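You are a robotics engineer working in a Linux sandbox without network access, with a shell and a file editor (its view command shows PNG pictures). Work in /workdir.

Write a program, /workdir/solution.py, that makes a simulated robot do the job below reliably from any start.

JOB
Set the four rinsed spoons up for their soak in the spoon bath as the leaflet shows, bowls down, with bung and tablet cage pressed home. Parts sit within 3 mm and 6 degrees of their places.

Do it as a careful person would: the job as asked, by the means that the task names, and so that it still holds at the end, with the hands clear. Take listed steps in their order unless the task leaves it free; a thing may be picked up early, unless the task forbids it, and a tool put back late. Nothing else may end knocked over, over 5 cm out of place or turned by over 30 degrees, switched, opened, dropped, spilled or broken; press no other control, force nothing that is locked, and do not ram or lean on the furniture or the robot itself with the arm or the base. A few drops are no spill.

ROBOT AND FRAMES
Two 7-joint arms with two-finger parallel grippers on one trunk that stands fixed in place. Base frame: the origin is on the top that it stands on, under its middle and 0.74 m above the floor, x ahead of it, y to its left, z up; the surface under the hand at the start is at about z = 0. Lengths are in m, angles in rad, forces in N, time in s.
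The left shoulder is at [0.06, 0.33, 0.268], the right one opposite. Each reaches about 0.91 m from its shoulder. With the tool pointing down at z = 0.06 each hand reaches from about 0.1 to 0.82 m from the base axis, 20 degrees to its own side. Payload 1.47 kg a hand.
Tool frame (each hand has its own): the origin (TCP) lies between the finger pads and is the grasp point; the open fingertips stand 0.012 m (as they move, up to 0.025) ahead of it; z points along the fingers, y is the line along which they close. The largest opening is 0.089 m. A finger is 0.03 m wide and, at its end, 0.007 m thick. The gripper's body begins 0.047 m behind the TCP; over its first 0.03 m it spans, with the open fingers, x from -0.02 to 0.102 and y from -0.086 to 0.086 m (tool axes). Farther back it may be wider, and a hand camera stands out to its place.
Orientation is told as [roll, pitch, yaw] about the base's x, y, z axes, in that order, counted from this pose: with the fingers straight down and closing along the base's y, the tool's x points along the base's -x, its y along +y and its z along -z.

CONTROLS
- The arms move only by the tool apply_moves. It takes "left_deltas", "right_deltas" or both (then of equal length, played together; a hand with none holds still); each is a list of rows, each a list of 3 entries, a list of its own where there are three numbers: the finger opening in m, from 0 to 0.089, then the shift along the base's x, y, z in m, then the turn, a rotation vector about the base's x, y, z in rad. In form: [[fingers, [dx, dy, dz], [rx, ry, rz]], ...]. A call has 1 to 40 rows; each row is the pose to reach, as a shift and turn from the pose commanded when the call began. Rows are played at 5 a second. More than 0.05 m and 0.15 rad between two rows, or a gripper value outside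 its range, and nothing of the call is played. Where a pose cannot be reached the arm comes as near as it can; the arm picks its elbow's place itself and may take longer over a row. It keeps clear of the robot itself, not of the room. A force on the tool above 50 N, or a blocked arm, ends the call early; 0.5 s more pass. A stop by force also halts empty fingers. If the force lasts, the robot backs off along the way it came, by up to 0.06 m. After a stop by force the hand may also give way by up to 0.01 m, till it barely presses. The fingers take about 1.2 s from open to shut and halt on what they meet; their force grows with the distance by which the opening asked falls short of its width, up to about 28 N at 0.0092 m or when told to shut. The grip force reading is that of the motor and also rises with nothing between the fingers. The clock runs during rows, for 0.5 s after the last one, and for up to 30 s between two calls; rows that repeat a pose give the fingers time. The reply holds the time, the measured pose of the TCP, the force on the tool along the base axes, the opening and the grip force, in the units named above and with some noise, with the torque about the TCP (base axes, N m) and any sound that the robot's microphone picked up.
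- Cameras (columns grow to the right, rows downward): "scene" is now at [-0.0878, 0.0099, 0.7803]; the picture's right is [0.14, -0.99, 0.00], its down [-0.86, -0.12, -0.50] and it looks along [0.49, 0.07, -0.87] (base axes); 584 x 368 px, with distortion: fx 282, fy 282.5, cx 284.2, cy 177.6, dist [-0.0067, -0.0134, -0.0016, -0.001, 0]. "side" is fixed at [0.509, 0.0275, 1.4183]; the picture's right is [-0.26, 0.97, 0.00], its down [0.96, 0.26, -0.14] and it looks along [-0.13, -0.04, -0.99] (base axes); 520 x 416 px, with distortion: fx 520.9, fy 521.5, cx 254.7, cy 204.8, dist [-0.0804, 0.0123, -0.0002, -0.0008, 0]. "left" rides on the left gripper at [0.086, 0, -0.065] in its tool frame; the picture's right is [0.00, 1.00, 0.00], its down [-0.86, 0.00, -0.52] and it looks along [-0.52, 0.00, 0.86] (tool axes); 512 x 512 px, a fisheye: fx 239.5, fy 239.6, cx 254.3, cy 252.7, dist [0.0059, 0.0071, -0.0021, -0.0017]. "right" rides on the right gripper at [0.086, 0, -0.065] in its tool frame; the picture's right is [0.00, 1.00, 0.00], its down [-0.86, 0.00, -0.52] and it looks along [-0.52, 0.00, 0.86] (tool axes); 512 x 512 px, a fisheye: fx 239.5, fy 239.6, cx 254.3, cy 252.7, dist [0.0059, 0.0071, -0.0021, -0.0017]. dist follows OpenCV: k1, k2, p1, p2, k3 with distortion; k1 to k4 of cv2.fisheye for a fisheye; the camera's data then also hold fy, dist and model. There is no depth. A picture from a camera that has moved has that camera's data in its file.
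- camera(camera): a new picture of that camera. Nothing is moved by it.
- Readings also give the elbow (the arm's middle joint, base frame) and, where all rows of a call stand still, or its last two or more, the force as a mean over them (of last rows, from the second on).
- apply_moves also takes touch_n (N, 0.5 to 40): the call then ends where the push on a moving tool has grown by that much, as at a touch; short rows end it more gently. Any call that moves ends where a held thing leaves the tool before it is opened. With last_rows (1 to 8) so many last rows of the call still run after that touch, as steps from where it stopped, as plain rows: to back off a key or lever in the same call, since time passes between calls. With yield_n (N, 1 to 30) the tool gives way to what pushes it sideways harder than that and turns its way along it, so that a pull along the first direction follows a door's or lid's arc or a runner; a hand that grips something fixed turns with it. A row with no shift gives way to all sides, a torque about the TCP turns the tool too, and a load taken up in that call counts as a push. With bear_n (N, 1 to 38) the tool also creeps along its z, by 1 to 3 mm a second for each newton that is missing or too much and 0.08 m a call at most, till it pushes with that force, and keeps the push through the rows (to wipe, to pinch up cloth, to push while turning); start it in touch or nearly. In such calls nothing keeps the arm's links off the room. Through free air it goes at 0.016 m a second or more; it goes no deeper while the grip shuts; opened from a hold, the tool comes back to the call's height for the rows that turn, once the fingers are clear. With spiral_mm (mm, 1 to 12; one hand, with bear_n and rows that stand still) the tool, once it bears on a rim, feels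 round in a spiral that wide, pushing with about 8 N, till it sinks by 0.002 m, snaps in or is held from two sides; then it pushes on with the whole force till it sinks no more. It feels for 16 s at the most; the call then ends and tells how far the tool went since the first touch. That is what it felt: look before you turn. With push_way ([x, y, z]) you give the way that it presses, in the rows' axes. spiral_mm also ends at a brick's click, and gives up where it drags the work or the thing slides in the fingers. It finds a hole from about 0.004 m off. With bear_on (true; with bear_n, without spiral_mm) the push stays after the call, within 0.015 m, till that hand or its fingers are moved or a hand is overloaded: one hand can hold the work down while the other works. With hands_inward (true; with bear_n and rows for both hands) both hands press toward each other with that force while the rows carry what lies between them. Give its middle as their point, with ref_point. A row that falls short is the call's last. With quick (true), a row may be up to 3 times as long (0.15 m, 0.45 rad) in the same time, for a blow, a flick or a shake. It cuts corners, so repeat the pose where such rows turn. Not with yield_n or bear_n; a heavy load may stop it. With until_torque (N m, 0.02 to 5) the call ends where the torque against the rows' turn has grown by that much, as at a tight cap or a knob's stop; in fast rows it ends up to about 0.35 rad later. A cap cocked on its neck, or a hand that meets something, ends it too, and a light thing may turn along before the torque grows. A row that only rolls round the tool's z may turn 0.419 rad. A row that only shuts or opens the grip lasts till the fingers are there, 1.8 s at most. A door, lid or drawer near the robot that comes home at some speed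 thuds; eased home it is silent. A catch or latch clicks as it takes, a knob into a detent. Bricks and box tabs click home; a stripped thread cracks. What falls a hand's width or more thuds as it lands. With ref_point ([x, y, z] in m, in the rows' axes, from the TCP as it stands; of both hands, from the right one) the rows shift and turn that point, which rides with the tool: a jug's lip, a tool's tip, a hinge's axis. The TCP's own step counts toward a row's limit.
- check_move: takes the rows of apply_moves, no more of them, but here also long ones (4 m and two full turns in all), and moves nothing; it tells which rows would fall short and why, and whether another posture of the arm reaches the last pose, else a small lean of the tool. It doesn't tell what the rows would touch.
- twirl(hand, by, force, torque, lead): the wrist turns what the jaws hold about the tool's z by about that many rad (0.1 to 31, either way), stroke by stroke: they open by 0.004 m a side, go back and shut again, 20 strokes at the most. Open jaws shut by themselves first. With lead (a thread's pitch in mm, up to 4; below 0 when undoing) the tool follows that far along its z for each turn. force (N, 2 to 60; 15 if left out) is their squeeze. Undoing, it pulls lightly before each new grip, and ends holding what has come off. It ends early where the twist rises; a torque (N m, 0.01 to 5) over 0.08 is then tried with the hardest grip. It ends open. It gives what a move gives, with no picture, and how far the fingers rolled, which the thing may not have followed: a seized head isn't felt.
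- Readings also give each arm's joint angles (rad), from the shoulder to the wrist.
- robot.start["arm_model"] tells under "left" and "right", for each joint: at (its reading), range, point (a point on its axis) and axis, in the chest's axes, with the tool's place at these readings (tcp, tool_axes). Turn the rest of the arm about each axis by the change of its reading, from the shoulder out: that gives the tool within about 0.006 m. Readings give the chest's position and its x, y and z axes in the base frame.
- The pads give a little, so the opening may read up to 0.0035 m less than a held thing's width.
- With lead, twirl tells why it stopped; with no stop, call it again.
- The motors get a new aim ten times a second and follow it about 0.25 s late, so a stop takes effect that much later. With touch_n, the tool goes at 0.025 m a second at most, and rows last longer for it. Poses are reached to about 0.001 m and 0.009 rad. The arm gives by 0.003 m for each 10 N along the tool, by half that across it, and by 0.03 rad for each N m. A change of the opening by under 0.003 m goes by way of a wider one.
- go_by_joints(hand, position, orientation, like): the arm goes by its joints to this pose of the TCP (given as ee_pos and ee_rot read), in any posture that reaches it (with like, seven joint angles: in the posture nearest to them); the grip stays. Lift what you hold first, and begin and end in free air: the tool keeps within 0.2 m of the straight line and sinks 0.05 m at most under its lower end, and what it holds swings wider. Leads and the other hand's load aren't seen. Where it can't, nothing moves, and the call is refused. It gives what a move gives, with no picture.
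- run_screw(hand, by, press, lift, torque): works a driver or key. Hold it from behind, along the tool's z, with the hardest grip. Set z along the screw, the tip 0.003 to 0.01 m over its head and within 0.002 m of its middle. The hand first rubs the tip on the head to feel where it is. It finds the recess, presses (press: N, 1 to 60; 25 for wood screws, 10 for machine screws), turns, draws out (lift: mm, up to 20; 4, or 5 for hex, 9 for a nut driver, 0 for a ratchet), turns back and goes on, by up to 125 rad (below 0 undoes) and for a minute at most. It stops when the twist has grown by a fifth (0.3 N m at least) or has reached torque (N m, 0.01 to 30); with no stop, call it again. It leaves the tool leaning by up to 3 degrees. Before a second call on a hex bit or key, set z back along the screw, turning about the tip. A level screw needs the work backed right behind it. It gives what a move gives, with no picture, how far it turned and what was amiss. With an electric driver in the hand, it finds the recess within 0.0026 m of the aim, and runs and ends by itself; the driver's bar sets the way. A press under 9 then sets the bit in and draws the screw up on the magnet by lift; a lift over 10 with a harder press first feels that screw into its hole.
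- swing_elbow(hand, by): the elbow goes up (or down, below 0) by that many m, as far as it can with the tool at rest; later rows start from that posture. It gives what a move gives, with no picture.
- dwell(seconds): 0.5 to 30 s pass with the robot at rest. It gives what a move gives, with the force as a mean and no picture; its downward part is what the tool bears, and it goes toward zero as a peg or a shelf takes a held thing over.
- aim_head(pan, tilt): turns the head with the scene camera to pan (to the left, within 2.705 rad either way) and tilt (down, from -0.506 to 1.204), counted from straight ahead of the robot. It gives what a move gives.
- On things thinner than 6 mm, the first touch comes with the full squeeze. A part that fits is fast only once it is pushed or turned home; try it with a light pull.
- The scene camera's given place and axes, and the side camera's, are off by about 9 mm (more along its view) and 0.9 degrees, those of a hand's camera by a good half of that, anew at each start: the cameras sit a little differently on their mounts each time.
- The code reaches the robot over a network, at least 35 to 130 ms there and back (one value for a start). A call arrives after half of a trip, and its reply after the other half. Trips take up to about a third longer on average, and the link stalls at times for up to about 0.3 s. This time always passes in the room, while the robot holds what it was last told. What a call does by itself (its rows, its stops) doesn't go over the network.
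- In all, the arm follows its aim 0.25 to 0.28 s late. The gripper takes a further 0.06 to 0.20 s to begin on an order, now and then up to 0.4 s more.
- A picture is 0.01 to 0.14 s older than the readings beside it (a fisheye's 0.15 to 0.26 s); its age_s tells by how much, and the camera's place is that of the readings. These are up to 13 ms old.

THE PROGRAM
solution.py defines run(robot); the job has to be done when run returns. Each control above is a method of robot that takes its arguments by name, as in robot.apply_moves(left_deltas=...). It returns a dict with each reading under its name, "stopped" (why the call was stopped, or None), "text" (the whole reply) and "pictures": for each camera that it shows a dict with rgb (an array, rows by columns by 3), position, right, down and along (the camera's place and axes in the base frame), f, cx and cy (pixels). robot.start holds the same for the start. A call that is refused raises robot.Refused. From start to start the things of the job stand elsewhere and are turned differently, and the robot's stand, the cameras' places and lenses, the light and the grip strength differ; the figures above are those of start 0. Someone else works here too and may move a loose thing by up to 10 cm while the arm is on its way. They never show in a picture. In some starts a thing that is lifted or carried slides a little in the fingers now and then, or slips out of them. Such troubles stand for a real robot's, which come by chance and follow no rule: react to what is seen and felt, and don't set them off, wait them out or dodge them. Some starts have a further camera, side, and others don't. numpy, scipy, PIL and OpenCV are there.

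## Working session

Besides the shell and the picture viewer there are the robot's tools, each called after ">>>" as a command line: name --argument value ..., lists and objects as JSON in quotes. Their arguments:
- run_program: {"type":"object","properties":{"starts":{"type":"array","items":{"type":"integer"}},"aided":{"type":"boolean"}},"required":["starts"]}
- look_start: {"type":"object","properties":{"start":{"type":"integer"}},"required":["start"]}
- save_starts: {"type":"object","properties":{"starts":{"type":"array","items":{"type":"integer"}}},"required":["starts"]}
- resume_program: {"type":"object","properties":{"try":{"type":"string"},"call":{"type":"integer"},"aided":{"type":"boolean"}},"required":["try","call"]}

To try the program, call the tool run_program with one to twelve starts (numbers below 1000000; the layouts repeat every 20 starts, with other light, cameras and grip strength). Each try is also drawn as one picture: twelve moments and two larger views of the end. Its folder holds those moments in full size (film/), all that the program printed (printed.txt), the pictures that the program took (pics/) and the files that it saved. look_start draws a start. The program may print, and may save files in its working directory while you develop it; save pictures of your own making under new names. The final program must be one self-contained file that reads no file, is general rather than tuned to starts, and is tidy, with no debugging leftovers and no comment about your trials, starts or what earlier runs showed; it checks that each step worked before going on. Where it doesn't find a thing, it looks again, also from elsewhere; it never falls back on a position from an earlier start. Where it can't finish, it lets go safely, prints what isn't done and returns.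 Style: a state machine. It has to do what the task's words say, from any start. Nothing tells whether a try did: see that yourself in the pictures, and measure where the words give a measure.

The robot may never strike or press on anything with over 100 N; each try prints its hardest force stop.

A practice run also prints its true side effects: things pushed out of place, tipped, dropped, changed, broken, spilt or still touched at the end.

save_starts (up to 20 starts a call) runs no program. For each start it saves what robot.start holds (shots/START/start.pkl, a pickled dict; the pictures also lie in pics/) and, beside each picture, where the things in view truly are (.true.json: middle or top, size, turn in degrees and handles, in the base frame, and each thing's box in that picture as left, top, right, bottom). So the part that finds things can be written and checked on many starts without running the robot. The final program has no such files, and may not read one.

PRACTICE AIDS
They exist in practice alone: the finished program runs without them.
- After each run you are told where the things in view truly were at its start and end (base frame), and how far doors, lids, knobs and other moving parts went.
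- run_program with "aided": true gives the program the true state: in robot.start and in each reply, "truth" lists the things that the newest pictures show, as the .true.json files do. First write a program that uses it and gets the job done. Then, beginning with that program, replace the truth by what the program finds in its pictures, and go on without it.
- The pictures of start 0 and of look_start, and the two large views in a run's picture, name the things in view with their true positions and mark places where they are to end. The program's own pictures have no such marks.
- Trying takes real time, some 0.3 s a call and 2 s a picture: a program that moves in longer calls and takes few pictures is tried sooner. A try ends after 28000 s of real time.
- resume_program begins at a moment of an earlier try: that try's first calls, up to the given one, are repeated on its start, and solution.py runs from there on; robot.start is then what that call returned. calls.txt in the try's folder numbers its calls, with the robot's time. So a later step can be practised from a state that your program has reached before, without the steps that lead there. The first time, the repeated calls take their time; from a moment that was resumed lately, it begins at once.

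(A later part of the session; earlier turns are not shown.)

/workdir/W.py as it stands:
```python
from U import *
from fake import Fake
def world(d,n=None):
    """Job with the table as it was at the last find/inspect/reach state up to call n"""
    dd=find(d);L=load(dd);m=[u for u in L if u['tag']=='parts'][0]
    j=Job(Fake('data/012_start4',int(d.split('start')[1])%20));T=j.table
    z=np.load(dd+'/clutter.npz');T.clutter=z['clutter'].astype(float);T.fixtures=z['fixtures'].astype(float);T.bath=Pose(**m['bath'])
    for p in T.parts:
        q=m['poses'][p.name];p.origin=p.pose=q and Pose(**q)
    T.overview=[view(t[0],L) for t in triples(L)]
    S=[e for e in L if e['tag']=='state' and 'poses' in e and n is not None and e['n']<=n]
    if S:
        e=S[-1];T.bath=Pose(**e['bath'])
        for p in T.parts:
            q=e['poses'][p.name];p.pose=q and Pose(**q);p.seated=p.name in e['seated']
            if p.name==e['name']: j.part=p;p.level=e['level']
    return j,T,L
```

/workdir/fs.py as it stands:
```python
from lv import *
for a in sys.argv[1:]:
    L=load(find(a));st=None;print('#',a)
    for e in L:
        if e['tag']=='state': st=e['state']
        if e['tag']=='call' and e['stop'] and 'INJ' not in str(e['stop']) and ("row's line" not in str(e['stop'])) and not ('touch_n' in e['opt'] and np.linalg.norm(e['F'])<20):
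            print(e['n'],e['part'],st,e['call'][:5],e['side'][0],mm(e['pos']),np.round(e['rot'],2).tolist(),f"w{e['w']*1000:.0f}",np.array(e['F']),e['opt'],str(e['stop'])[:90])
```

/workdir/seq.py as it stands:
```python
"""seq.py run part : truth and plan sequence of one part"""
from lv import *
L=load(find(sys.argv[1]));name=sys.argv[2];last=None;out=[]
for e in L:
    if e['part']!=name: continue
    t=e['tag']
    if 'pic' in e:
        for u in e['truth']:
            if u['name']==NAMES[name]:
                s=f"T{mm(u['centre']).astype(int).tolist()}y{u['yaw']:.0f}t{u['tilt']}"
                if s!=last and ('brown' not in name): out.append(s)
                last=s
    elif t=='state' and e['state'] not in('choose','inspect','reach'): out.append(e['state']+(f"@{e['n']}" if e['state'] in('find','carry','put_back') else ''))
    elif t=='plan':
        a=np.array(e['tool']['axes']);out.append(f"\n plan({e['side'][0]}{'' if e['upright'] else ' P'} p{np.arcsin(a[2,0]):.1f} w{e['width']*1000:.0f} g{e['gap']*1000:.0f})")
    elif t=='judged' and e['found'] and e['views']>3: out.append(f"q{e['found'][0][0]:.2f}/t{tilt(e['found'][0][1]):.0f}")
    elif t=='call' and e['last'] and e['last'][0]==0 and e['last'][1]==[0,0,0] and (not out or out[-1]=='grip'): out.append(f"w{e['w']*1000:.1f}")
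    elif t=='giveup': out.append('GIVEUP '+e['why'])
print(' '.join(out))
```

>>> run_program --starts '[36,42,46,60,61,63]'

```text
start 36: the program ran to its end; ended at 1085 s after 824 calls; force stops 0; side effects: none; picture: runs/025_start36/film.png
truly, at the start (base frame, m): spoon bath middle [0.261, 0.025, 0.026], turned -174.0 degrees; sterilising tablet middle [0.458, 0.056, 0.007], turned 63.0 degrees; blue comb middle [0.294, 0.18, 0.021], turned 0.0 degrees; white comb middle [0.284, 0.225, 0.021], turned 0.0 degrees; steel weight bar middle [0.228, 0.312, 0.019], turned 0.0 degrees; white dosing spoon middle [0.284, -0.207, 0.034], turned 0.0 degrees; brown dosing spoon middle [0.284, -0.317, 0.034], turned 0.0 degrees; brown dosing spoon middle [0.284, -0.152, 0.034], turned 0.0 degrees; red dosing spoon middle [0.284, -0.262, 0.034], turned 0.0 degrees; drain bung middle [0.478, -0.081, 0.008], turned -71.0 degrees; tablet cage middle [0.488, 0.34, 0.009], turned -118.0 degrees; spoon soak leaflet middle [0.608, -0.022, 0.133], turned -90.0 degrees; handle board middle [0.399, 0.435, 0.089], turned 0.0 degrees; short divider middle [0.399, 0.475, 0.037], turned 0.0 degrees; green bottle cap middle [0.236, 0.38, 0.008], turned 90.0 degrees; short divider middle [0.399, 0.515, 0.037], turned 0.0 degrees
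truly, at the end (base frame, m): spoon bath middle [0.262, 0.026, 0.026], turned -174.0 degrees; sterilising tablet middle [0.307, 0.046, 0.013], turned 137.0 degrees; blue comb middle [0.266, -0.008, 0.023], turned 6.0 degrees; white comb middle [0.256, 0.092, 0.023], turned 6.0 degrees; steel weight bar middle [0.26, 0.042, 0.05], turned 6.0 degrees; white dosing spoon middle [0.333, 0.034, 0.036], turned -84.0 degrees; brown dosing spoon middle [0.24, 0.024, 0.036], turned -84.0 degrees; brown dosing spoon middle [0.286, 0.028, 0.036], turned -84.0 degrees; red dosing spoon middle [0.193, 0.019, 0.036], turned -84.0 degrees; drain bung middle [0.213, 0.011, 0.015], turned -130.0 degrees; tablet cage middle [0.308, 0.047, 0.015], turned -175.0 degrees; handle board middle [0.399, 0.435, 0.089], turned 0.0 degrees; short divider middle [0.399, 0.515, 0.037], turned 0.0 degrees; short divider middle [0.399, 0.475, 0.037], turned 0.0 degrees; yellow bottle cap middle [0.236, 0.52, 0.008], turned 90.0 degrees; gift box leaflet middle [0.513, -0.59, 0.133], turned -90.0 degrees
truly, parts that move: red gift box left lid wing turns from 90 (shut) to 0 (open) degrees: 0 at the start, 0 to 0 on the way, 0 at the end; red gift box lid turns from 90 (shut) to 0 (open) degrees: -0 at the start, -0 to -0 on the way, -0 at the end; red gift box lid flap turns from 90 (shut) to 0 (open) degrees: 0 at the start, 0 to 0 on the way, 0 at the end; red gift box left back ear turns from 90 (shut) to 0 (open) degrees: 0 at the start, 0 to 0 on the way, 0 at the end; red gift box left side turns from 90 (shut) to 0 (open) degrees: 0 at the start, 0 to 0 on the way, 0 at the end
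Done: all parts are in the bath.

start 42: the program ran to its end; ended at 670 s after 561 calls; force stops 0; side effects: none; picture: runs/025_start42/film.png
truly, at the start (base frame, m): spoon bath middle [0.233, 0.065, 0.026], turned 94.0 degrees; sterilising tablet middle [0.47, 0.386, 0.007], turned -79.0 degrees; blue comb middle [0.361, 0.206, 0.017], turned 4.0 degrees; white comb middle [0.334, 0.275, 0.021], turned 0.0 degrees; steel weight bar middle [0.334, 0.32, 0.023], turned 0.0 degrees; white dosing spoon middle [0.334, -0.158, 0.034], turned 0.0 degrees; brown dosing spoon middle [0.334, -0.268, 0.034], turned 0.0 degrees; brown dosing spoon middle [0.334, -0.102, 0.034], turned 0.0 degrees; red dosing spoon middle [0.334, -0.213, 0.034], turned 0.0 degrees; drain bung middle [0.489, -0.08, 0.008], turned 4.0 degrees; tablet cage middle [0.368, 0.422, 0.009], turned 168.0 degrees; handle board middle [0.449, 0.485, 0.089], turned 0.0 degrees; green bottle cap middle [0.286, 0.43, 0.008], turned 90.0 degrees; short divider middle [0.449, 0.525, 0.037], turned 0.0 degrees; green bottle cap middle [0.286, 0.5, 0.008], turned 90.0 degrees; yellow bottle cap middle [0.214, 0.43, 0.008], turned 90.0 degrees
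truly, at the end (base frame, m): spoon bath middle [0.234, 0.067, 0.026], turned 95.0 degrees; sterilising tablet middle [0.253, 0.019, 0.013], turned -164.0 degrees; blue comb middle [0.2, 0.064, 0.023], turned -85.0 degrees; white comb middle [0.299, 0.072, 0.023], turned -85.0 degrees; steel weight bar middle [0.249, 0.067, 0.05], turned -86.0 degrees; white dosing spoon middle [0.24, -0.003, 0.036], turned -176.0 degrees; brown dosing spoon middle [0.233, 0.09, 0.036], turned -175.0 degrees; brown dosing spoon middle [0.236, 0.043, 0.036], turned -175.0 degrees; red dosing spoon middle [0.228, 0.137, 0.036], turned -175.0 degrees; drain bung middle [0.221, 0.116, 0.015], turned -171.0 degrees; tablet cage middle [0.253, 0.02, 0.015], turned 96.0 degrees; handle board middle [0.449, 0.485, 0.089], turned 0.0 degrees; green bottle cap middle [0.286, 0.5, 0.008], turned 90.0 degrees; green bottle cap middle [0.286, 0.43, 0.008], turned 90.0 degrees; yellow bottle cap middle [0.286, 0.57, 0.008], turned 90.0 degrees; short divider middle [0.449, 0.525, 0.037], turned 0.0 degrees
truly, parts that move: red gift box lid turns from 90 (shut) to 0 (open) degrees: -0 at the start, -0 to -0 on the way, -0 at the end; red gift box back wall turns from 90 (shut) to 0 (open) degrees: -0 at the start, -0 to -0 on the way, -0 at the end; red gift box left lid wing turns from 90 (shut) to 0 (open) degrees: 0 at the start, 0 to 0 on the way, 0 at the end; red gift box lid flap turns from 90 (shut) to 0 (open) degrees: 0 at the start, 0 to 0 on the way, 0 at the end; red gift box left back ear turns from 90 (shut) to 0 (open) degrees: 0 at the start, 0 to 0 on the way, 0 at the end; red gift box left side turns from 90 (shut) to 0 (open) degrees: 0 at the start, 0 to 0 on the way,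 0 at the end; red gift box left front ear turns from 90 (shut) to 0 (open) degrees: -0 at the start, -0 to -0 on the way, -0 at the end
Done: all parts are in the bath.

start 46: the program ran to its end; ended at 632 s after 526 calls; force stops 0; side effects: none; picture: runs/025_start46/film.png
truly, at the start (base frame, m): spoon bath middle [0.218, 0.032, 0.026], turned 104.0 degrees; sterilising tablet middle [0.411, -0.054, 0.007], turned -41.0 degrees; blue comb middle [0.284, 0.18, 0.021], turned 0.0 degrees; white comb middle [0.284, 0.225, 0.021], turned 0.0 degrees; steel weight bar middle [0.285, 0.318, 0.019], turned 13.0 degrees; white dosing spoon middle [0.284, -0.208, 0.034], turned 0.0 degrees; brown dosing spoon middle [0.284, -0.318, 0.034], turned 0.0 degrees; brown dosing spoon middle [0.284, -0.152, 0.034], turned 0.0 degrees; red dosing spoon middle [0.284, -0.263, 0.034], turned 0.0 degrees; drain bung middle [0.466, -0.338, 0.008], turned -68.0 degrees; tablet cage middle [0.479, 0.32, 0.009], turned -35.0 degrees; handle board middle [0.399, 0.435, 0.089], turned 0.0 degrees; short divider middle [0.399, 0.475, 0.037], turned 0.0 degrees; short divider middle [0.399, 0.515, 0.037], turned 0.0 degrees; spoon soak leaflet middle [0.606, -0.094, 0.133], turned -92.0 degrees; green bottle cap middle [0.236, 0.38, 0.008], turned 90.0 degrees
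truly, at the end (base frame, m): spoon bath middle [0.218, 0.032, 0.026], turned 104.0 degrees; sterilising tablet middle [0.245, -0.011, 0.013], turned -4.0 degrees; blue comb middle [0.185, 0.024, 0.023], turned -76.0 degrees; white comb middle [0.282, 0.048, 0.023], turned -76.0 degrees; steel weight bar middle [0.233, 0.036, 0.05], turned -76.0 degrees; white dosing spoon middle [0.236, -0.036, 0.036], turned -166.0 degrees; brown dosing spoon middle [0.212, 0.054, 0.036], turned -166.0 degrees; brown dosing spoon middle [0.224, 0.009, 0.036], turned -166.0 degrees; red dosing spoon middle [0.2, 0.1, 0.036], turned -165.0 degrees; drain bung middle [0.197, 0.078, 0.015], turned -76.0 degrees; tablet cage middle [0.245, -0.011, 0.015], turned -75.0 degrees; handle board middle [0.399, 0.435, 0.089], turned 0.0 degrees; short divider middle [0.399, 0.515, 0.037], turned 0.0 degrees; short divider middle [0.399, 0.475, 0.037], turned 0.0 degrees; yellow bottle cap middle [0.236, 0.52, 0.008], turned 90.0 degrees; gift box leaflet middle [0.513, -0.59, 0.133], turned -90.0 degrees
truly, parts that move: red gift box left lid wing turns from 90 (shut) to 0 (open) degrees: 0 at the start, 0 to 0 on the way, 0 at the end; red gift box lid turns from 90 (shut) to 0 (open) degrees: -0 at the start, -0 to -0 on the way, -0 at the end; red gift box lid flap turns from 90 (shut) to 0 (open) degrees: 0 at the start, 0 to 0 on the way, 0 at the end; red gift box left back ear turns from 90 (shut) to 0 (open) degrees: 0 at the start, 0 to 0 on the way, 0 at the end; red gift box left side turns from 90 (shut) to 0 (open) degrees: 0 at the start, 0 to 0 on the way, 0 at the end
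Done: all parts are in the bath.

start 60: the program ran to its end; ended at 686 s after 535 calls; force stops 0; side effects: none; picture: runs/025_start60/film.png
truly, at the start (base frame, m): spoon bath middle [0.282, 0.022, 0.026], turned -107.0 degrees; sterilising tablet middle [0.466, -0.031, 0.007], turned -120.0 degrees; blue comb middle [0.334, 0.18, 0.021], turned 0.0 degrees; white comb middle [0.334, 0.225, 0.021], turned 0.0 degrees; steel weight bar middle [0.367, 0.308, 0.019], turned -15.0 degrees; white dosing spoon middle [0.334, -0.207, 0.034], turned 0.0 degrees; brown dosing spoon middle [0.334, -0.317, 0.034], turned 0.0 degrees; brown dosing spoon middle [0.334, -0.152, 0.034], turned 0.0 degrees; red dosing spoon middle [0.334, -0.262, 0.034], turned 0.0 degrees; drain bung middle [0.515, -0.161, 0.008], turned 136.0 degrees; tablet cage middle [0.591, 0.338, 0.009], turned 83.0 degrees; spoon soak leaflet middle [0.669, 0.04, 0.133], turned -93.0 degrees; handle board middle [0.449, 0.435, 0.089], turned 0.0 degrees; green bottle cap middle [0.286, 0.38, 0.008], turned 90.0 degrees; short divider middle [0.449, 0.475, 0.037], turned 0.0 degrees; yellow bottle cap middle [0.214, 0.38, 0.008], turned 90.0 degrees
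truly, at the end (base frame, m): spoon bath middle [0.282, 0.021, 0.026], turned -107.0 degrees; sterilising tablet middle [0.281, 0.071, 0.013], turned -115.0 degrees; blue comb middle [0.314, 0.012, 0.023], turned -107.0 degrees; white comb middle [0.219, 0.041, 0.023], turned -107.0 degrees; steel weight bar middle [0.266, 0.027, 0.05], turned -107.0 degrees; white dosing spoon middle [0.302, 0.089, 0.036], turned -16.0 degrees; brown dosing spoon middle [0.275, -0.001, 0.036], turned -17.0 degrees; brown dosing spoon middle [0.288, 0.044, 0.036], turned -17.0 degrees; red dosing spoon middle [0.261, -0.046, 0.036], turned -16.0 degrees; drain bung middle [0.276, -0.029, 0.015], turned -84.0 degrees; tablet cage middle [0.28, 0.072, 0.015], turned 73.0 degrees; handle board middle [0.449, 0.435, 0.089], turned 0.0 degrees; yellow bottle cap middle [0.286, 0.52, 0.008], turned 90.0 degrees; green bottle cap middle [0.286, 0.45, 0.008], turned 90.0 degrees; short divider middle [0.449, 0.515, 0.037], turned 0.0 degrees; short divider middle [0.449, 0.475, 0.037], turned 0.0 degrees
truly, parts that move: red gift box left lid wing turns from 90 (shut) to 0 (open) degrees: 0 at the start, 0 to 0 on the way, 0 at the end; red gift box lid turns from 90 (shut) to 0 (open) degrees: -0 at the start, -0 to -0 on the way, -0 at the end; red gift box left back ear turns from 90 (shut) to 0 (open) degrees: 0 at the start, 0 to 0 on the way, 0 at the end; red gift box back wall turns from 90 (shut) to 0 (open) degrees: -0 at the start, -0 to -0 on the way, -0 at the end; red gift box lid flap turns from 90 (shut) to 0 (open) degrees: 0 at the start, 0 to 0 on the way, 0 at the end; red gift box left side turns from 90 (shut) to 0 (open) degrees: 0 at the start, 0 to 0 on the way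, 0 at the end
Done: all parts are in the bath.

start 61: the program ran to its end; ended at 769 s after 594 calls; force stops 0; side effects: none; picture: runs/025_start61/film.png
truly, at the start (base frame, m): spoon bath middle [0.221, -0.045, 0.026], turned 9.0 degrees; sterilising tablet middle [0.486, 0.14, 0.007], turned -98.0 degrees; blue comb middle [0.334, 0.13, 0.021], turned 0.0 degrees; white comb middle [0.334, 0.175, 0.021], turned 0.0 degrees; steel weight bar middle [0.31, 0.255, 0.019], turned 5.0 degrees; white dosing spoon middle [0.334, -0.257, 0.034], turned 0.0 degrees; brown dosing spoon middle [0.334, -0.367, 0.034], turned 0.0 degrees; brown dosing spoon middle [0.334, -0.202, 0.034], turned 0.0 degrees; red dosing spoon middle [0.334, -0.312, 0.034], turned 0.0 degrees; drain bung middle [0.465, -0.32, 0.008], turned 30.0 degrees; tablet cage middle [0.486, -0.081, 0.009], turned -166.0 degrees; spoon soak leaflet middle [0.666, -0.047, 0.133], turned -90.0 degrees; red gift box left lid wing middle [0.32, -0.505, 0.002], turned to 0.0 degrees (shut 90.0, open 0.0); red gift box left back ear middle [0.228, -0.494, 0.002], turned to 0.0 degrees (shut 90.0, open 0.0); handle board middle [0.449, 0.385, 0.089], turned 0.0 degrees; green bottle cap middle [0.286, 0.33, 0.008], turned 90.0 degrees
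truly, at the end (base frame, m): spoon bath middle [0.221, -0.044, 0.026], turned 8.0 degrees; sterilising tablet middle [0.176, -0.066, 0.013], turned -157.0 degrees; blue comb middle [0.217, -0.009, 0.023], turned 8.0 degrees; white comb middle [0.232, -0.108, 0.023], turned 8.0 degrees; steel weight bar middle [0.224, -0.06, 0.05], turned 8.0 degrees; white dosing spoon middle [0.152, -0.054, 0.036], turned 98.0 degrees; brown dosing spoon middle [0.245, -0.041, 0.036], turned 98.0 degrees; brown dosing spoon middle [0.198, -0.047, 0.036], turned 99.0 degrees; red dosing spoon middle [0.291, -0.035, 0.036], turned 98.0 degrees; drain bung middle [0.269, -0.027, 0.015], turned 39.0 degrees; tablet cage middle [0.176, -0.066, 0.015], turned -172.0 degrees; handle board middle [0.449, 0.385, 0.089], turned 0.0 degrees; yellow bottle cap middle [0.286, 0.47, 0.008], turned 90.0 degrees; short divider middle [0.449, 0.465, 0.037], turned 0.0 degrees; wooden bottle carrier middle [0.354, 0.62, 0.031], turned -90.0 degrees; red gift box left lid wing middle [0.32, -0.505, 0.002], turned to 0.0 degrees (shut 90.0, open 0.0)
truly, parts that move: red gift box left lid wing turns from 90 (shut) to 0 (open) degrees: 0 at the start, 0 to 0 on the way, 0 at the end; red gift box left back ear turns from 90 (shut) to 0 (open) degrees: 0 at the start, 0 to 0 on the way, 0 at the end; red gift box lid turns from 90 (shut) to 0 (open) degrees: -0 at the start, -0 to -0 on the way, -0 at the end; red gift box back wall turns from 90 (shut) to 0 (open) degrees: -0 at the start, -0 to -0 on the way, -0 at the end; red gift box lid flap turns from 90 (shut) to 0 (open) degrees: 0 at the start, 0 to 0 on the way, 0 at the end; red gift box left side turns from 90 (shut) to 0 (open) degrees: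 0 at the start, 0 to 0 on the way, 0 at the end
Done: all parts are in the bath.

start 63: the program ran to its end; ended at 604 s after 504 calls; force stops 0; side effects: none; picture: runs/025_start63/film.png
truly, at the start (base frame, m): spoon bath middle [0.249, 0.03, 0.026], turned -92.0 degrees; sterilising tablet middle [0.402, -0.057, 0.007], turned -11.0 degrees; blue comb middle [0.284, 0.18, 0.021], turned 0.0 degrees; white comb middle [0.284, 0.225, 0.021], turned 0.0 degrees; steel weight bar middle [0.289, 0.306, 0.019], turned 8.0 degrees; white dosing spoon middle [0.284, -0.208, 0.034], turned 0.0 degrees; brown dosing spoon middle [0.284, -0.318, 0.034], turned 0.0 degrees; brown dosing spoon middle [0.284, -0.152, 0.034], turned 0.0 degrees; red dosing spoon middle [0.284, -0.263, 0.034], turned 0.0 degrees; drain bung middle [0.136, -0.164, 0.008], turned -11.0 degrees; tablet cage middle [0.543, 0.332, 0.009], turned -28.0 degrees; handle board middle [0.399, 0.435, 0.089], turned 0.0 degrees; spoon soak leaflet middle [0.613, -0.008, 0.133], turned -93.0 degrees; short divider middle [0.399, 0.475, 0.037], turned 0.0 degrees; short divider middle [0.399, 0.515, 0.037], turned 0.0 degrees; green bottle cap middle [0.236, 0.38, 0.008], turned 90.0 degrees
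truly, at the end (base frame, m): spoon bath middle [0.248, 0.031, 0.026], turned -92.0 degrees; sterilising tablet middle [0.233, 0.079, 0.013], turned 100.0 degrees; blue comb middle [0.283, 0.03, 0.023], turned -92.0 degrees; white comb middle [0.182, 0.033, 0.023], turned -92.0 degrees; steel weight bar middle [0.232, 0.03, 0.05], turned -92.0 degrees; white dosing spoon middle [0.25, 0.101, 0.036], turned -2.0 degrees; brown dosing spoon middle [0.247, 0.007, 0.036], turned -2.0 degrees; brown dosing spoon middle [0.249, 0.054, 0.036], turned -2.0 degrees; red dosing spoon middle [0.246, -0.039, 0.036], turned -2.0 degrees; drain bung middle [0.256, -0.019, 0.015], turned -80.0 degrees; tablet cage middle [0.234, 0.079, 0.015], turned -91.0 degrees; handle board middle [0.399, 0.435, 0.089], turned 0.0 degrees; short divider middle [0.399, 0.515, 0.037], turned 0.0 degrees; short divider middle [0.399, 0.475, 0.037], turned 0.0 degrees; yellow bottle cap middle [0.236, 0.52, 0.008], turned 90.0 degrees; gift box leaflet middle [0.513, -0.59, 0.133], turned -90.0 degrees
truly, parts that move: red gift box left lid wing turns from 90 (shut) to 0 (open) degrees: 0 at the start, 0 to 0 on the way, 0 at the end; red gift box lid turns from 90 (shut) to 0 (open) degrees: -0 at the start, -0 to -0 on the way, -0 at the end; red gift box lid flap turns from 90 (shut) to 0 (open) degrees: 0 at the start, 0 to 0 on the way, 0 at the end; red gift box left back ear turns from 90 (shut) to 0 (open) degrees: 0 at the start, 0 to 0 on the way, 0 at the end; red gift box left front ear turns from 90 (shut) to 0 (open) degrees: -0 at the start, -0 to -0 on the way, -0 at the end; red gift box left side turns from 90 (shut) to 0 (open) degrees: 0 at the start, 0 to 0 on the way,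 0 at the end
Done: all parts are in the bath.
```

```bash
cd /workdir; cp -r runs/025_* data/; cat q.py | head -40; python3 q.py 025_start36 025_start42 025_start46 025_start60 025_start61 025_start63
```

```text
from lv import *
import re,io,contextlib
for a in sys.argv[1:]:
    b=io.StringIO()
    with contextlib.redirect_stdout(b): brief(load(find(a)))
    print('#',a)
    for l in b.getvalue().split('\n'):
        if not l or l.startswith('None@0: survey') and len(l)<16: continue
        m=re.fullmatch(r'.*@\d+: reach\(\w p-?0.0 x-?\d+ g\d+\) \S+ \S+ grip carry align\[([^]]*)\] (?:feel )?insert( <snap>)? release (\S+)( finish)?',l)
        if m and np.abs(np.array(m[1].split(),float)).max()<2 and float(m[3])>.3: continue
        print(l[:520])
# 025_start36
bung@101: reach(r p0.0 x0 g4) 0.66 0.68 grip carry !120:stopped in row 8 (right h put_back dropped find q1.52/t176 q1.40/t176 inspect reach(r PINCH p0.0 x-1 g1) 0.55 0.44 grip withdraw find q1.27/t179 q1.06/t179 reach(l PINCH p0.0 x1 g13) 0.41 0.39 grip offer !225:stopped in row 5 (left ha put_back dropped find q1.46/t0 q1.15/t0 inspect reach(l p-0.2 x5 g10) 0.51 0.53 grip carry align[-0.  -0.1  0.1] insert <snap> release 0.40
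white comb@404: reach(l p0.0 x0 g12) 0.49 0.53 grip carry align[-0.1 -0.1 -0.1] feel missed carry align[0.5 0.2 0. ] feel insert release 0.58
red spoon@557: reach(r p0.0 x12 g6) 0.76 0.75 grip carry align[ 0.   1.1 -0.6] insert release 0.74 inspect 0.66 0.67 0.65 0.71
weight bar@603: reach(l p-0.2 x5 g9) 0.49 0.51 grip carry align[ 2.5 -0.1 -0.1] feel insert missed carry align[12.9 -0.2 -0.4] feel missed put_back find q0.49/t0 q0.99/t0 reach(l p0.0 x0 g27) 0.47 0.47 grip carry !715:stopped in row 6 (left ha put_back dropped find q0.85/t0 q1.28/t0 inspect 0.65 0.67 0.66 0.72 reach(l p0.0 x0 g25) 0.55 0.53 grip carry align[-0.2  0.  -0.5] feel insert release 0.61 inspect 0.68 0.68 0.63 0.71 finish
# 025_start42
bung@101: reach(r p0.0 x0 g10) 0.63 0.66 grip carry align[-2.7  0.2  0.4] insert <snap> release 0.48
blue comb@209: reach(l p0.0 x0 g8) 0.75 0.74 grip carry align[ 0.8  0.8 -0.1] feel missed carry align[ 0.9  0.2 -0.2] feel insert release 0.60
red spoon@445: reach(r p0.0 x12 g6) 0.76 0.75 grip carry align[-0.2 -0.6 -0.5] insert release 0.75 inspect 0.73 0.68 0.65 0.72
weight bar@504: reach(l p0.0 x0 g14) 0.49 0.48 grip carry align[ 0.8  0.6 -0.2] feel insert release 0.60 inspect 0.71 0.65 0.61 0.71 finish
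# 025_start46
bung@101: reach(r p-0.2 x-1 g7) 0.61 0.63 grip carry align[ 0.  -0.1 -0. ] insert <snap> release 0.42
white spoon@275: reach(r p0.0 x12 g6) 0.47 0.51 grip carry align[ 2.4 -0.6 -0.6] insert release 0.63
red spoon@410: reach(r p0.0 x12 g6) 0.72 0.73 grip carry align[ 0.5 -0.8 -0.8] insert release 0.72 inspect 0.71 0.58 0.60 0.70
weight bar@469: reach(l p0.0 x0 g12) 0.51 0.48 grip carry align[-0.4  0.1 -0.3] feel insert release 0.65 inspect 0.69 0.57 0.57 0.70 finish
# 025_start60
tablet cage@166: reach(l p0.0 x0 g19) 0.72 0.39 grip withdraw find q1.20/t0 q1.21/t0 reach(l p0.0 x0 g11) 0.76 0.77 grip carry align[-0.3 -0.6 -0.1] insert <snap> release 0.73
red spoon@432: reach(r p0.0 x12 g6) 0.76 0.75 grip carry align[-0.5 -0.7  0. ] insert release 0.71 inspect 0.72 0.66 0.66 0.76
weight bar@478: reach(l p0.0 x0 g10) 0.56 0.57 grip carry align[-0.3 -1.1 -0.1] feel insert release 0.62 inspect 0.72 0.63 0.65 0.76 finish
# 025_start61
white comb@242: reach(l p0.0 x0 g12) 0.46 0.45 grip carry align[ 0.1  0.2 -0.5] feel missed carry align[ 0.3 -0.2  2.6] feel insert release 0.51
red spoon@394: reach(r p0.0 x12 g6) 0.76 0.74 grip carry align[-0.4 -0.5  0.2] insert release 0.74 inspect 0.66 0.56 0.62 0.74
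weight bar@442: reach(l p0.0 x0 g10) 0.47 0.46 grip carry align[ 0.4 -0.3 -0. ] feel missed carry align[ 1.  -0.3 -0.3] feel insert missed put_back find q0.84/t89 q1.00/t0 reach(r p0.0 x0 g30) 0.50 0.50 grip carry align[-0.5  0.7 -0.2] feel insert release 0.64 inspect 0.67 0.54 0.59 0.74 finish
# 025_start63
bung@101: reach(l p-0.2 x5 g4) 0.57 0.64 grip carry align[-0.2 -0.2 -0.2] insert <snap> release 0.40
red spoon@405: reach(r p0.0 x12 g6) 0.76 0.75 grip carry align[-0.   0.5 -0.9] insert release 0.73 inspect 0.68 0.61 0.66 0.77
weight bar@449: reach(l p0.0 x0 g10) 0.46 0.42 grip carry align[ 0.2 -0.5 -0.5] feel insert release 0.61 inspect 0.67 0.58 0.60 0.75 finish
```

```bash
cd /workdir; python3 fs.py 025_start36 025_start42 025_start46 025_start60 025_start61 025_start63; python3 t_home.py 025_start36 025_start42 025_start46 025_start60 025_start61 025_start63
```

```text
# 025_start36
120 bung carry apply r [368.7 -40.6 120.7] [-0.0, 0.0, 2.28] w0 [-0.1  0.9  0.4] {} stopped in row 8 (right hand): the held thing left the tool; the commanded pose is now the
225 bung offer apply l [398.7 122.9 309.5] [0.01, 0.01, -3.05] w0 [0.3 3.  0.7] {} stopped in row 5 (left hand): the held thing left the tool; the commanded pose is now the 
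715 weight bar carry apply l [495.3 267.9 120.3] [-0.0, 0.0, 0.53] w0 [ 0.  -0.3  0.4] {} stopped in row 6 (left hand): the held thing left the tool; the commanded pose is now the 
# 025_start42
# 025_start46
# 025_start60
# 025_start61
# 025_start63
spoon offs mean [-0.5  0.3 -0.   0.   0.7 -1.9] sd [0.5 0.7 0.5 0.3 1.  5.3]
bung 36:-0.6/-0.5 42:-1.6/-1.1 46:-0.8/-0.8 60:-1.4/-1.1 61:-0.9/-0.9 63:-0.6/-0.8
tablet 36:-0.1/0.1 42:0.0/0.0 46:-0.2/-0.4 60:-0.2/-0.5 61:-0.2/-0.1 63:-0.2/-0.5
cage 36:-0.4/-0.7 42:-0.2/-0.2 46:-0.2/-0.3 60:-0.2/-0.3 61:-0.4/-0.4 63:-0.3/-0.5
comb 36:-0.1/-0.5 36:0.2/0.1 42:1.0/0.7 42:0.3/0.1 46:0.4/0.0 46:-0.3/-1.1 60:0.5/0.3 60:0.6/0.3 61:0.4/0.3 61:0.4/2.4 63:-0.1/-0.2 63:0.4/0.5
spoon 36:1.5/0.6 36:1.2/0.7 36:0.0/-0.5 36:1.1/0.5 42:1.6/1.3 42:-0.1/0.2 42:0.3/0.7 42:0.9/0.4 46:0.4/-0.0 46:-0.2/-0.2 46:0.3/-0.3 46:0.4/-0.5 60:1.3/0.5 60:-0.5/-0.5 60:-0.2/0.0 60:0.2/0.3 61:1.0/0.8 61:0.3/0.4 61:0.0/0.1 61:0.1/0.4 63:1.7/0.9 63:-0.5/-0.2 63:-0.3/-0.2 63:1.1/0.1
bad 
36 red spoon n584 [-1.7  1.5 -0.5] 0.74
bar 36:-0.2/-0.7 42:-0.5/-0.7 46:-0.3/-0.6 60:-0.5/-0.6 61:-0.7/-1.0 63:0.3/-0.2
```

```bash
cd /workdir; cat t_feel.py; python3 seq.py 025_start36 "white comb" | head -60; 
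```

```text
from lv import *
import os
def feels(run):
    L=load(find(run));out=[]
    for i,e in enumerate(L):
        if e['tag']=='state' and e['state']=='feel':
            C=[]
            for u in L[i+1:]:
                if u['tag']=='state': nxt=u;break
                if u['tag']=='call': C.append(u)
            b=e['bath'];B=np.array(b['axes']);loc=lambda c:(np.array(c['pos'])-b['pos'])@B*1000
            hp=[u for u in L[:i] if u['tag']=='held_pose'][-1]
            s=f"{run[-7:]} {e['name'][:6]} n{e['n']} dh{mm(hp['best']['pos'])-mm(hp['held']['pos'])} "
            for c in C[1:]: s+=f" {loc(c)}{'!' if c['stop'] else ''}"
            if len(C)>2: s+=f" F{(np.array(C[2]['F'])-C[1]['F'])@B}"
            k=[u for u in L[i+1:] if u['tag']=='state'][:2]
            out.append(s+' '+' '.join(u['state'] for u in k))
    return out
if __name__=='__main__':
    for r in sys.argv[2:]:
        for s in feels(r):
            if sys.argv[1] in s: print(s)

 plan(l p0.0 w5 g12) grip w4.7 carry@419 align feel missed carry@434 align feel insert release
```

```bash
cd /workdir; cat lv.py | head -70; cat seq.py
```

```text
"""log viewer: lv.py dir [from_n to_n] ; brief by default"""
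import sys,json,glob,numpy as np,cv2
np.set_printoptions(linewidth=200,suppress=True,precision=1)
NAMES={'bung':'drain bung','tablet':'sterilising tablet','tablet cage':'tablet cage','blue comb':'blue comb','white comb':'white comb','white spoon':'white dosing spoon','first brown spoon':'brown dosing spoon','second brown spoon':'brown dosing spoon','red spoon':'red dosing spoon','weight bar':'steel weight bar'}
def find(a):
    g=sorted(glob.glob(f'/workdir/runs/*{a}')+glob.glob(f'/workdir/data/*{a}'),key=lambda s:s.split('/')[-1]);return g[-1]
def mm(v): return np.array(v)*1000
def yaw(p): a=np.array(p['axes']);return np.degrees(np.arctan2(a[1,0],a[0,0]))
def tilt(p): return np.degrees(np.arccos(min(1,np.array(p['axes'])[2,2])))
def ps(p): return 'None' if not p else f"{mm(p['pos'])} y{yaw(p):.1f} t{tilt(p):.1f}"
def load(d):
    L=json.load(open(d+'/log.json'));fs=[f for f in sorted(glob.glob(d+'/pics/*.png'),key=lambda f:int(f.split('/')[-1].split('_')[0])) if 'scene' not in f and '/000_' not in f and 'side' not in f]
    name=None
    for e in L:
        if e['tag']=='state': name=e['name']
        if 'pic' in e: e['file']=fs[e['pic']-1] if e['pic']<=len(fs) else None
        e['part']=name
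    return L
def brief(L):
    line='';cur=0
    for e in L:
        t=e['tag']
        if t=='state':
            if e['name']!=cur and e['state']!='choose':
                print(line);cur=e['name'];line=f"{cur}@{e['n']}:"
            if e['state']!='choose': line+=' '+e['state']
        elif t=='plan':
            a=np.array(e['tool']['axes']);line+=f"({e['side'][0]}{'' if e.get('upright',1) else ' PINCH'} p{np.arcsin(a[2,0]):.1f} x{e['hold']['pos'][0]*1000:.0f} g{e['gap']*1000:.0f})"
        elif t=='held_pose':
            dd=mm(e['best']['pos'])-mm(e['held']['pos']);line+=f"{dd}"
        elif t=='judged' and cur: line+=f" q{e['found'][0][0]:.2f}/t{tilt(e['found'][0][1]):.0f}" if e['found'] else ' q-'
        elif t=='giveup': line+=' GIVEUP'
        elif t=='refine': line+=f" {e['score']:.2f}"
        elif t=='call' and e['stop'] and 'touch_n' not in e['opt']: line+=f" !{e['n']}:{str(e['stop'])[:25]}"
        elif t=='call' and e['heard']: line+=f" <{str(e['heard'])[:14]}>"
        elif t=='refused': line+=f" refused{e['n']}"
        elif t=='track_bath' and not e['ok']: line+=' nobath'
    print(line)
def full(L,a,b):
    n=0
    for e in L:
        n=e.get('n',n);t=e['tag']
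        if not a<=n<=b: continue
        if 'pic' in e:
            ts=[u for u in e['truth'] if u['name'] in(NAMES.get(e['part']),'spoon bath')]
            print(n,'pic',e['pic'],e['side'][0],*[f"| {u['name'][:9]} {mm(u['centre'])} y{u['yaw']} t{u['tilt']} f{u['foot_top_z'][0]*1000:.0f}" for u in ts])
        elif t=='state': print(n,'==',e['state'],e['name'],ps(e['pose']) if e['state'] in('reach','grip','find','choose') else '')
        elif t=='call': print(n,e['call'][:5],e['side'][0],f"t{e['t']:.0f}",mm(e['pos']),np.round(e['rot'],2).tolist(),f"w{e['w']*1000:.1f}",np.array(e['F']),*[x for x in(e['opt'],e['stop'] and str(e['stop'])[:30],e['heard']) if x],*[x[:90] for x in e['text'] if x and 'short' in x])
        elif t=='check': print(n,'check',e['text'][:70].replace('\n',' '))
        elif t=='refused': print(n,'refused',e['why'][:100])
        elif t=='refine': print('   refine',e['name'],ps(e['pose']),f"{e['score']:.2f}")
        elif t=='track_bath': print('   bath',e['ok'],ps(e['bath']))
        elif t=='held_pose': print('   held',mm(e['held']['pos']),mm(e['best']['pos']))
        elif t=='plan': print('   plan',e['side'],mm(e['tool']['pos']),mm(e['hold']['pos']),f"gap {e['gap']*1000:.0f}")
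        elif t=='judged': print('   sight',e['name'],*[f"| {q:.2f} {ps(p)}" for q,p,*_ in e['found'][:3]])
        elif t not in('cpu','parts'): print('  ',t,{k:v for k,v in e.items() if k not in('tag','part','poses')})
if __name__=='__main__':
    L=load(find(sys.argv[1]))
    full(L,int(sys.argv[2]),int(sys.argv[3])) if len(sys.argv)>2 else brief(L)
"""seq.py run part : truth and plan sequence of one part"""
from lv import *
L=load(find(sys.argv[1]));name=sys.argv[2];last=None;out=[]
for e in L:
    if e['part']!=name: continue
    t=e['tag']
    if 'pic' in e:
        for u in e['truth']:
            if u['name']==NAMES[name]:
                s=f"T{mm(u['centre']).astype(int).tolist()}y{u['yaw']:.0f}t{u['tilt']}"
                if s!=last and ('brown' not in name): out.append(s)
                last=s
    elif t=='state' and e['state'] not in('choose','inspect','reach'): out.append(e['state']+(f"@{e['n']}" if e['state'] in('find','carry','put_back') else ''))
    elif t=='plan':
        a=np.array(e['tool']['axes']);out.append(f"\n plan({e['side'][0]}{'' if e['upright'] else ' P'} p{np.arcsin(a[2,0]):.1f} w{e['width']*1000:.0f} g{e['gap']*1000:.0f})")
    elif t=='judged' and e['found'] and e['views']>3: out.append(f"q{e['found'][0][0]:.2f}/t{tilt(e['found'][0][1]):.0f}")
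    elif t=='call' and e['last'] and e['last'][0]==0 and e['last'][1]==[0,0,0] and (not out or out[-1]=='grip'): out.append(f"w{e['w']*1000:.1f}")
    elif t=='giveup': out.append('GIVEUP '+e['why'])
print(' '.join(out))
```

```bash
cd /workdir; python3 t_feel.py "" 025_start36 025_start42 025_start46 025_start60 025_start61 025_start63
```

```text
start36 blue c n391 dh[ 0.2  0.3 -0.4]  [ 4.8  8.8 89.3] [-5.   8.3 89.1]! [ -1.6  33.  106.6] [-3.1 33.1 86.5] [-1.6 34.1 76.1] F[1.2 0.4 0. ] insert release
start36 white  n428 dh[-0.1 -0.1 -0.1]  [ -6.5 -39.9  89. ] [  4.6 -40.3  89.5]! [  0.9 -66.5 107.8] [  3.1 -65.5  84.5] [  1.4 -64.6  80.5]! F[-1.4 -1.6 -0.3] missed carry
start36 white  n444 dh[0.5 0.2 0. ]  [  7.9 -42.   89.8] [ -4.1 -40.9  88.7]! [ -3.3 -66.9 106.8] [ -3.3 -66.   86.1] [ -0.1 -65.8  75.5] F[ 0.1 -0.   0.6] insert release
start36 weight n630 dh[ 2.5 -0.1 -0.1]  [ 2.9  9.  92.1] [-0.6  9.3 92.2]! [  1.2 -17.  111.1] [  0.  -15.7  90.8] [  3.6 -15.   78.2] F[ 0.1 -0.8 -1.7] insert missed
start36 weight n646 dh[12.9 -0.2 -0.4]  [24.5  8.3 95.5] [ 2.1  9.3 94.9] F[-1.   0.2  0.1] missed put_back
start36 weight n795 dh[-0.2  0.  -0.5]  [ 7.   9.9 91.5] [-4.6  9.6 90.8]! [ -1.7 -15.7 109. ] [ -2.8 -16.7  87. ] [ -1.1 -15.4  78.3] F[ 0.6 -0.9 -0.2] insert release
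start42 blue c n241 dh[ 0.8  0.8 -0.1]  [-5.3  7.7 89.4] [ 5.2  7.9 89.8]! [  4.5  33.2 108.7] [ 3.  34.  84.8] [ 1.4 33.  81.8]! F[ 0.4 -0.   0.2] missed carry
start42 blue c n257 dh[ 0.9  0.2 -0.2]  [ 6.7  7.9 89.3] [-3.8  7.5 89.8]! [ -0.8  32.1 108.6] [-2.7 32.8 86.5] [ 0.8 33.1 76.1] F[1.2 0.6 2.1] insert release
start42 white  n295 dh[ 0.5  0.9 -0.2]  [ -5.2 -43.4  89.4] [  5.  -41.3  89.7]! [  3.4 -66.3 106.7] [  4.2 -67.   85.6] [  0.3 -66.9  75.1] F[-0.6 -0.1 -0.3] insert release
start42 weight n530 dh[ 0.8  0.6 -0.2]  [-5.1  8.6 91.6] [ 6.3  7.9 90.8]! [  3.6 -17.  108.8] [  5.1 -16.5  87. ] [  1.8 -16.6  77.4] F[-0.4 -0.2  0.6] insert release
start46 blue c n225 dh[-0.3  0.4 -0.3]  [-34.1   9.1  86.1] [-45.    9.2  86. ]! [-43.9  33.7 103.8] [-42.7  33.7  82.6] [-40.2  33.4  77.2] F[-0.8 -1.1  0. ] insert release
start46 white  n262 dh[-0.   0.4 -0.8]  [ -5.5 -41.3  88.4] [  5.1 -41.2  89.6]! [  3.4 -66.7 107.1] [  3.5 -66.   84.8] [  0.3 -66.5  75.3] F[ 1.4  0.2 -0.5] insert release
start46 weight n495 dh[-0.4  0.1 -0.3]  [ 5.5  9.2 92.1] [-4.8  8.5 92.4]! [ -1.9 -16.8 109.6] [ -3.5 -16.4  88.3] [ -0.4 -15.9  78. ] F[-0.  -0.2 -0.3] insert release
start60 blue c n286 dh[-0.3 -1.  -0.3]  [-6.3  8.  89.2] [ 5.4  7.5 89.1]! [  2.9  32.8 106.3] [ 3.8 32.5 84.8] [ 1.  32.8 75.8] F[-0.4 -0.2 -0.2] insert release
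start60 white  n323 dh[-0.5 -0.8 -0.4]  [ -6.6 -42.   89.1] [  5.5 -41.9  89.1]! [  2.6 -66.4 107.4] [  4.1 -67.1  85.3] [  1.1 -67.3  75.3] F[0.8 1.  1.5] insert release
start60 weight n504 dh[-0.3 -1.1 -0.1]  [-6.   8.3 92.4] [ 4.8  7.5 92.6]! [  2.7 -17.3 108.6] [  3.4 -17.8  87.8] [  0.4 -16.8  78. ] F[ 0.1 -1.1  0.2] insert release
start61 blue c n229 dh[ 0.1  0.1 -0.1]  [ 5.4  9.4 88.8] [-3.9  9.5 89.4]! [ -2.2  33.7 106.7] [-3.1 33.7 86.3] [ 0.3 33.8 75.9] F[ 1.1 -0.3 -0.1] insert release
start61 white  n266 dh[ 0.1  0.2 -0.5]  [ -5.2 -40.2  89.6] [  5.8 -40.1  89.4]! [  3.  -64.  107.3] [  5.  -66.   84.9] [  3.1 -66.4  80.8]! F[ 1.  -1.3  0.3] missed carry
start61 white  n281 dh[ 0.3 -0.2  2.6]  [  6.4 -41.2  90.6] [ -4.2 -41.5  91.2]! [ -3.2 -66.7 109.3] [ -2.9 -66.5  87.6] [  1.1 -66.5  77.2] F[-0.  -0.2 -0.5] insert release
start61 weight n466 dh[ 0.4 -0.3 -0. ]  [ 6.6  8.9 91.5] [-5.2  8.8 92.2]! [ -3.7 -15.9 109.6] [ -2.9 -16.4  87.9] [ -2.1 -16.4  82.2]! F[-0.1  1.   0.2] missed carry
start61 weight n480 dh[ 1.  -0.3 -0.3]  [-6.9  9.  90.7] [ 3.7  8.  91.5]! [  1.7 -15.9 110. ] [  2.4 -16.6  87.5] [ -0.2 -16.6  78. ] F[ 0.3 -0.1  0.4] insert missed
start61 weight n563 dh[-0.5  0.7 -0.2]  [-6.6  9.9 93.3] [ 5.9  9.3 93.1]! [  4.  -14.4 111.1] [  5.6 -15.   89.4] [  1.  -15.7  79.4] F[ 0.6  0.6 -0.4] insert release
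start63 blue c n259 dh[-0.6 -0.2 -0.1]  [-4.6  8.9 90. ] [ 6.2  8.5 89.9]! [  4.3  33.9 108.6] [ 4.4 33.9 86. ] [ 1.6 34.  75.9] F[-0.3 -0.7 -0.5] insert release
start63 white  n296 dh[-0.9 -0.1  0.2]  [ -5.  -41.1  90.9] [  6.3 -40.2  90.2]! [  3.3 -65.3 108.7] [  5.  -66.4  86.1] [  2.5 -66.2  76.4] F[ 0.8  0.1 -0.5] insert release
start63 weight n475 dh[ 0.2 -0.5 -0.5]  [ 4.8  8.7 92.2] [-4.7  8.9 91.8]! [ -3.4 -16.9 109.8] [ -4.2 -16.4  88. ] [ -0.1 -16.3  78. ] F[1.9 0.4 0.1] insert release
```

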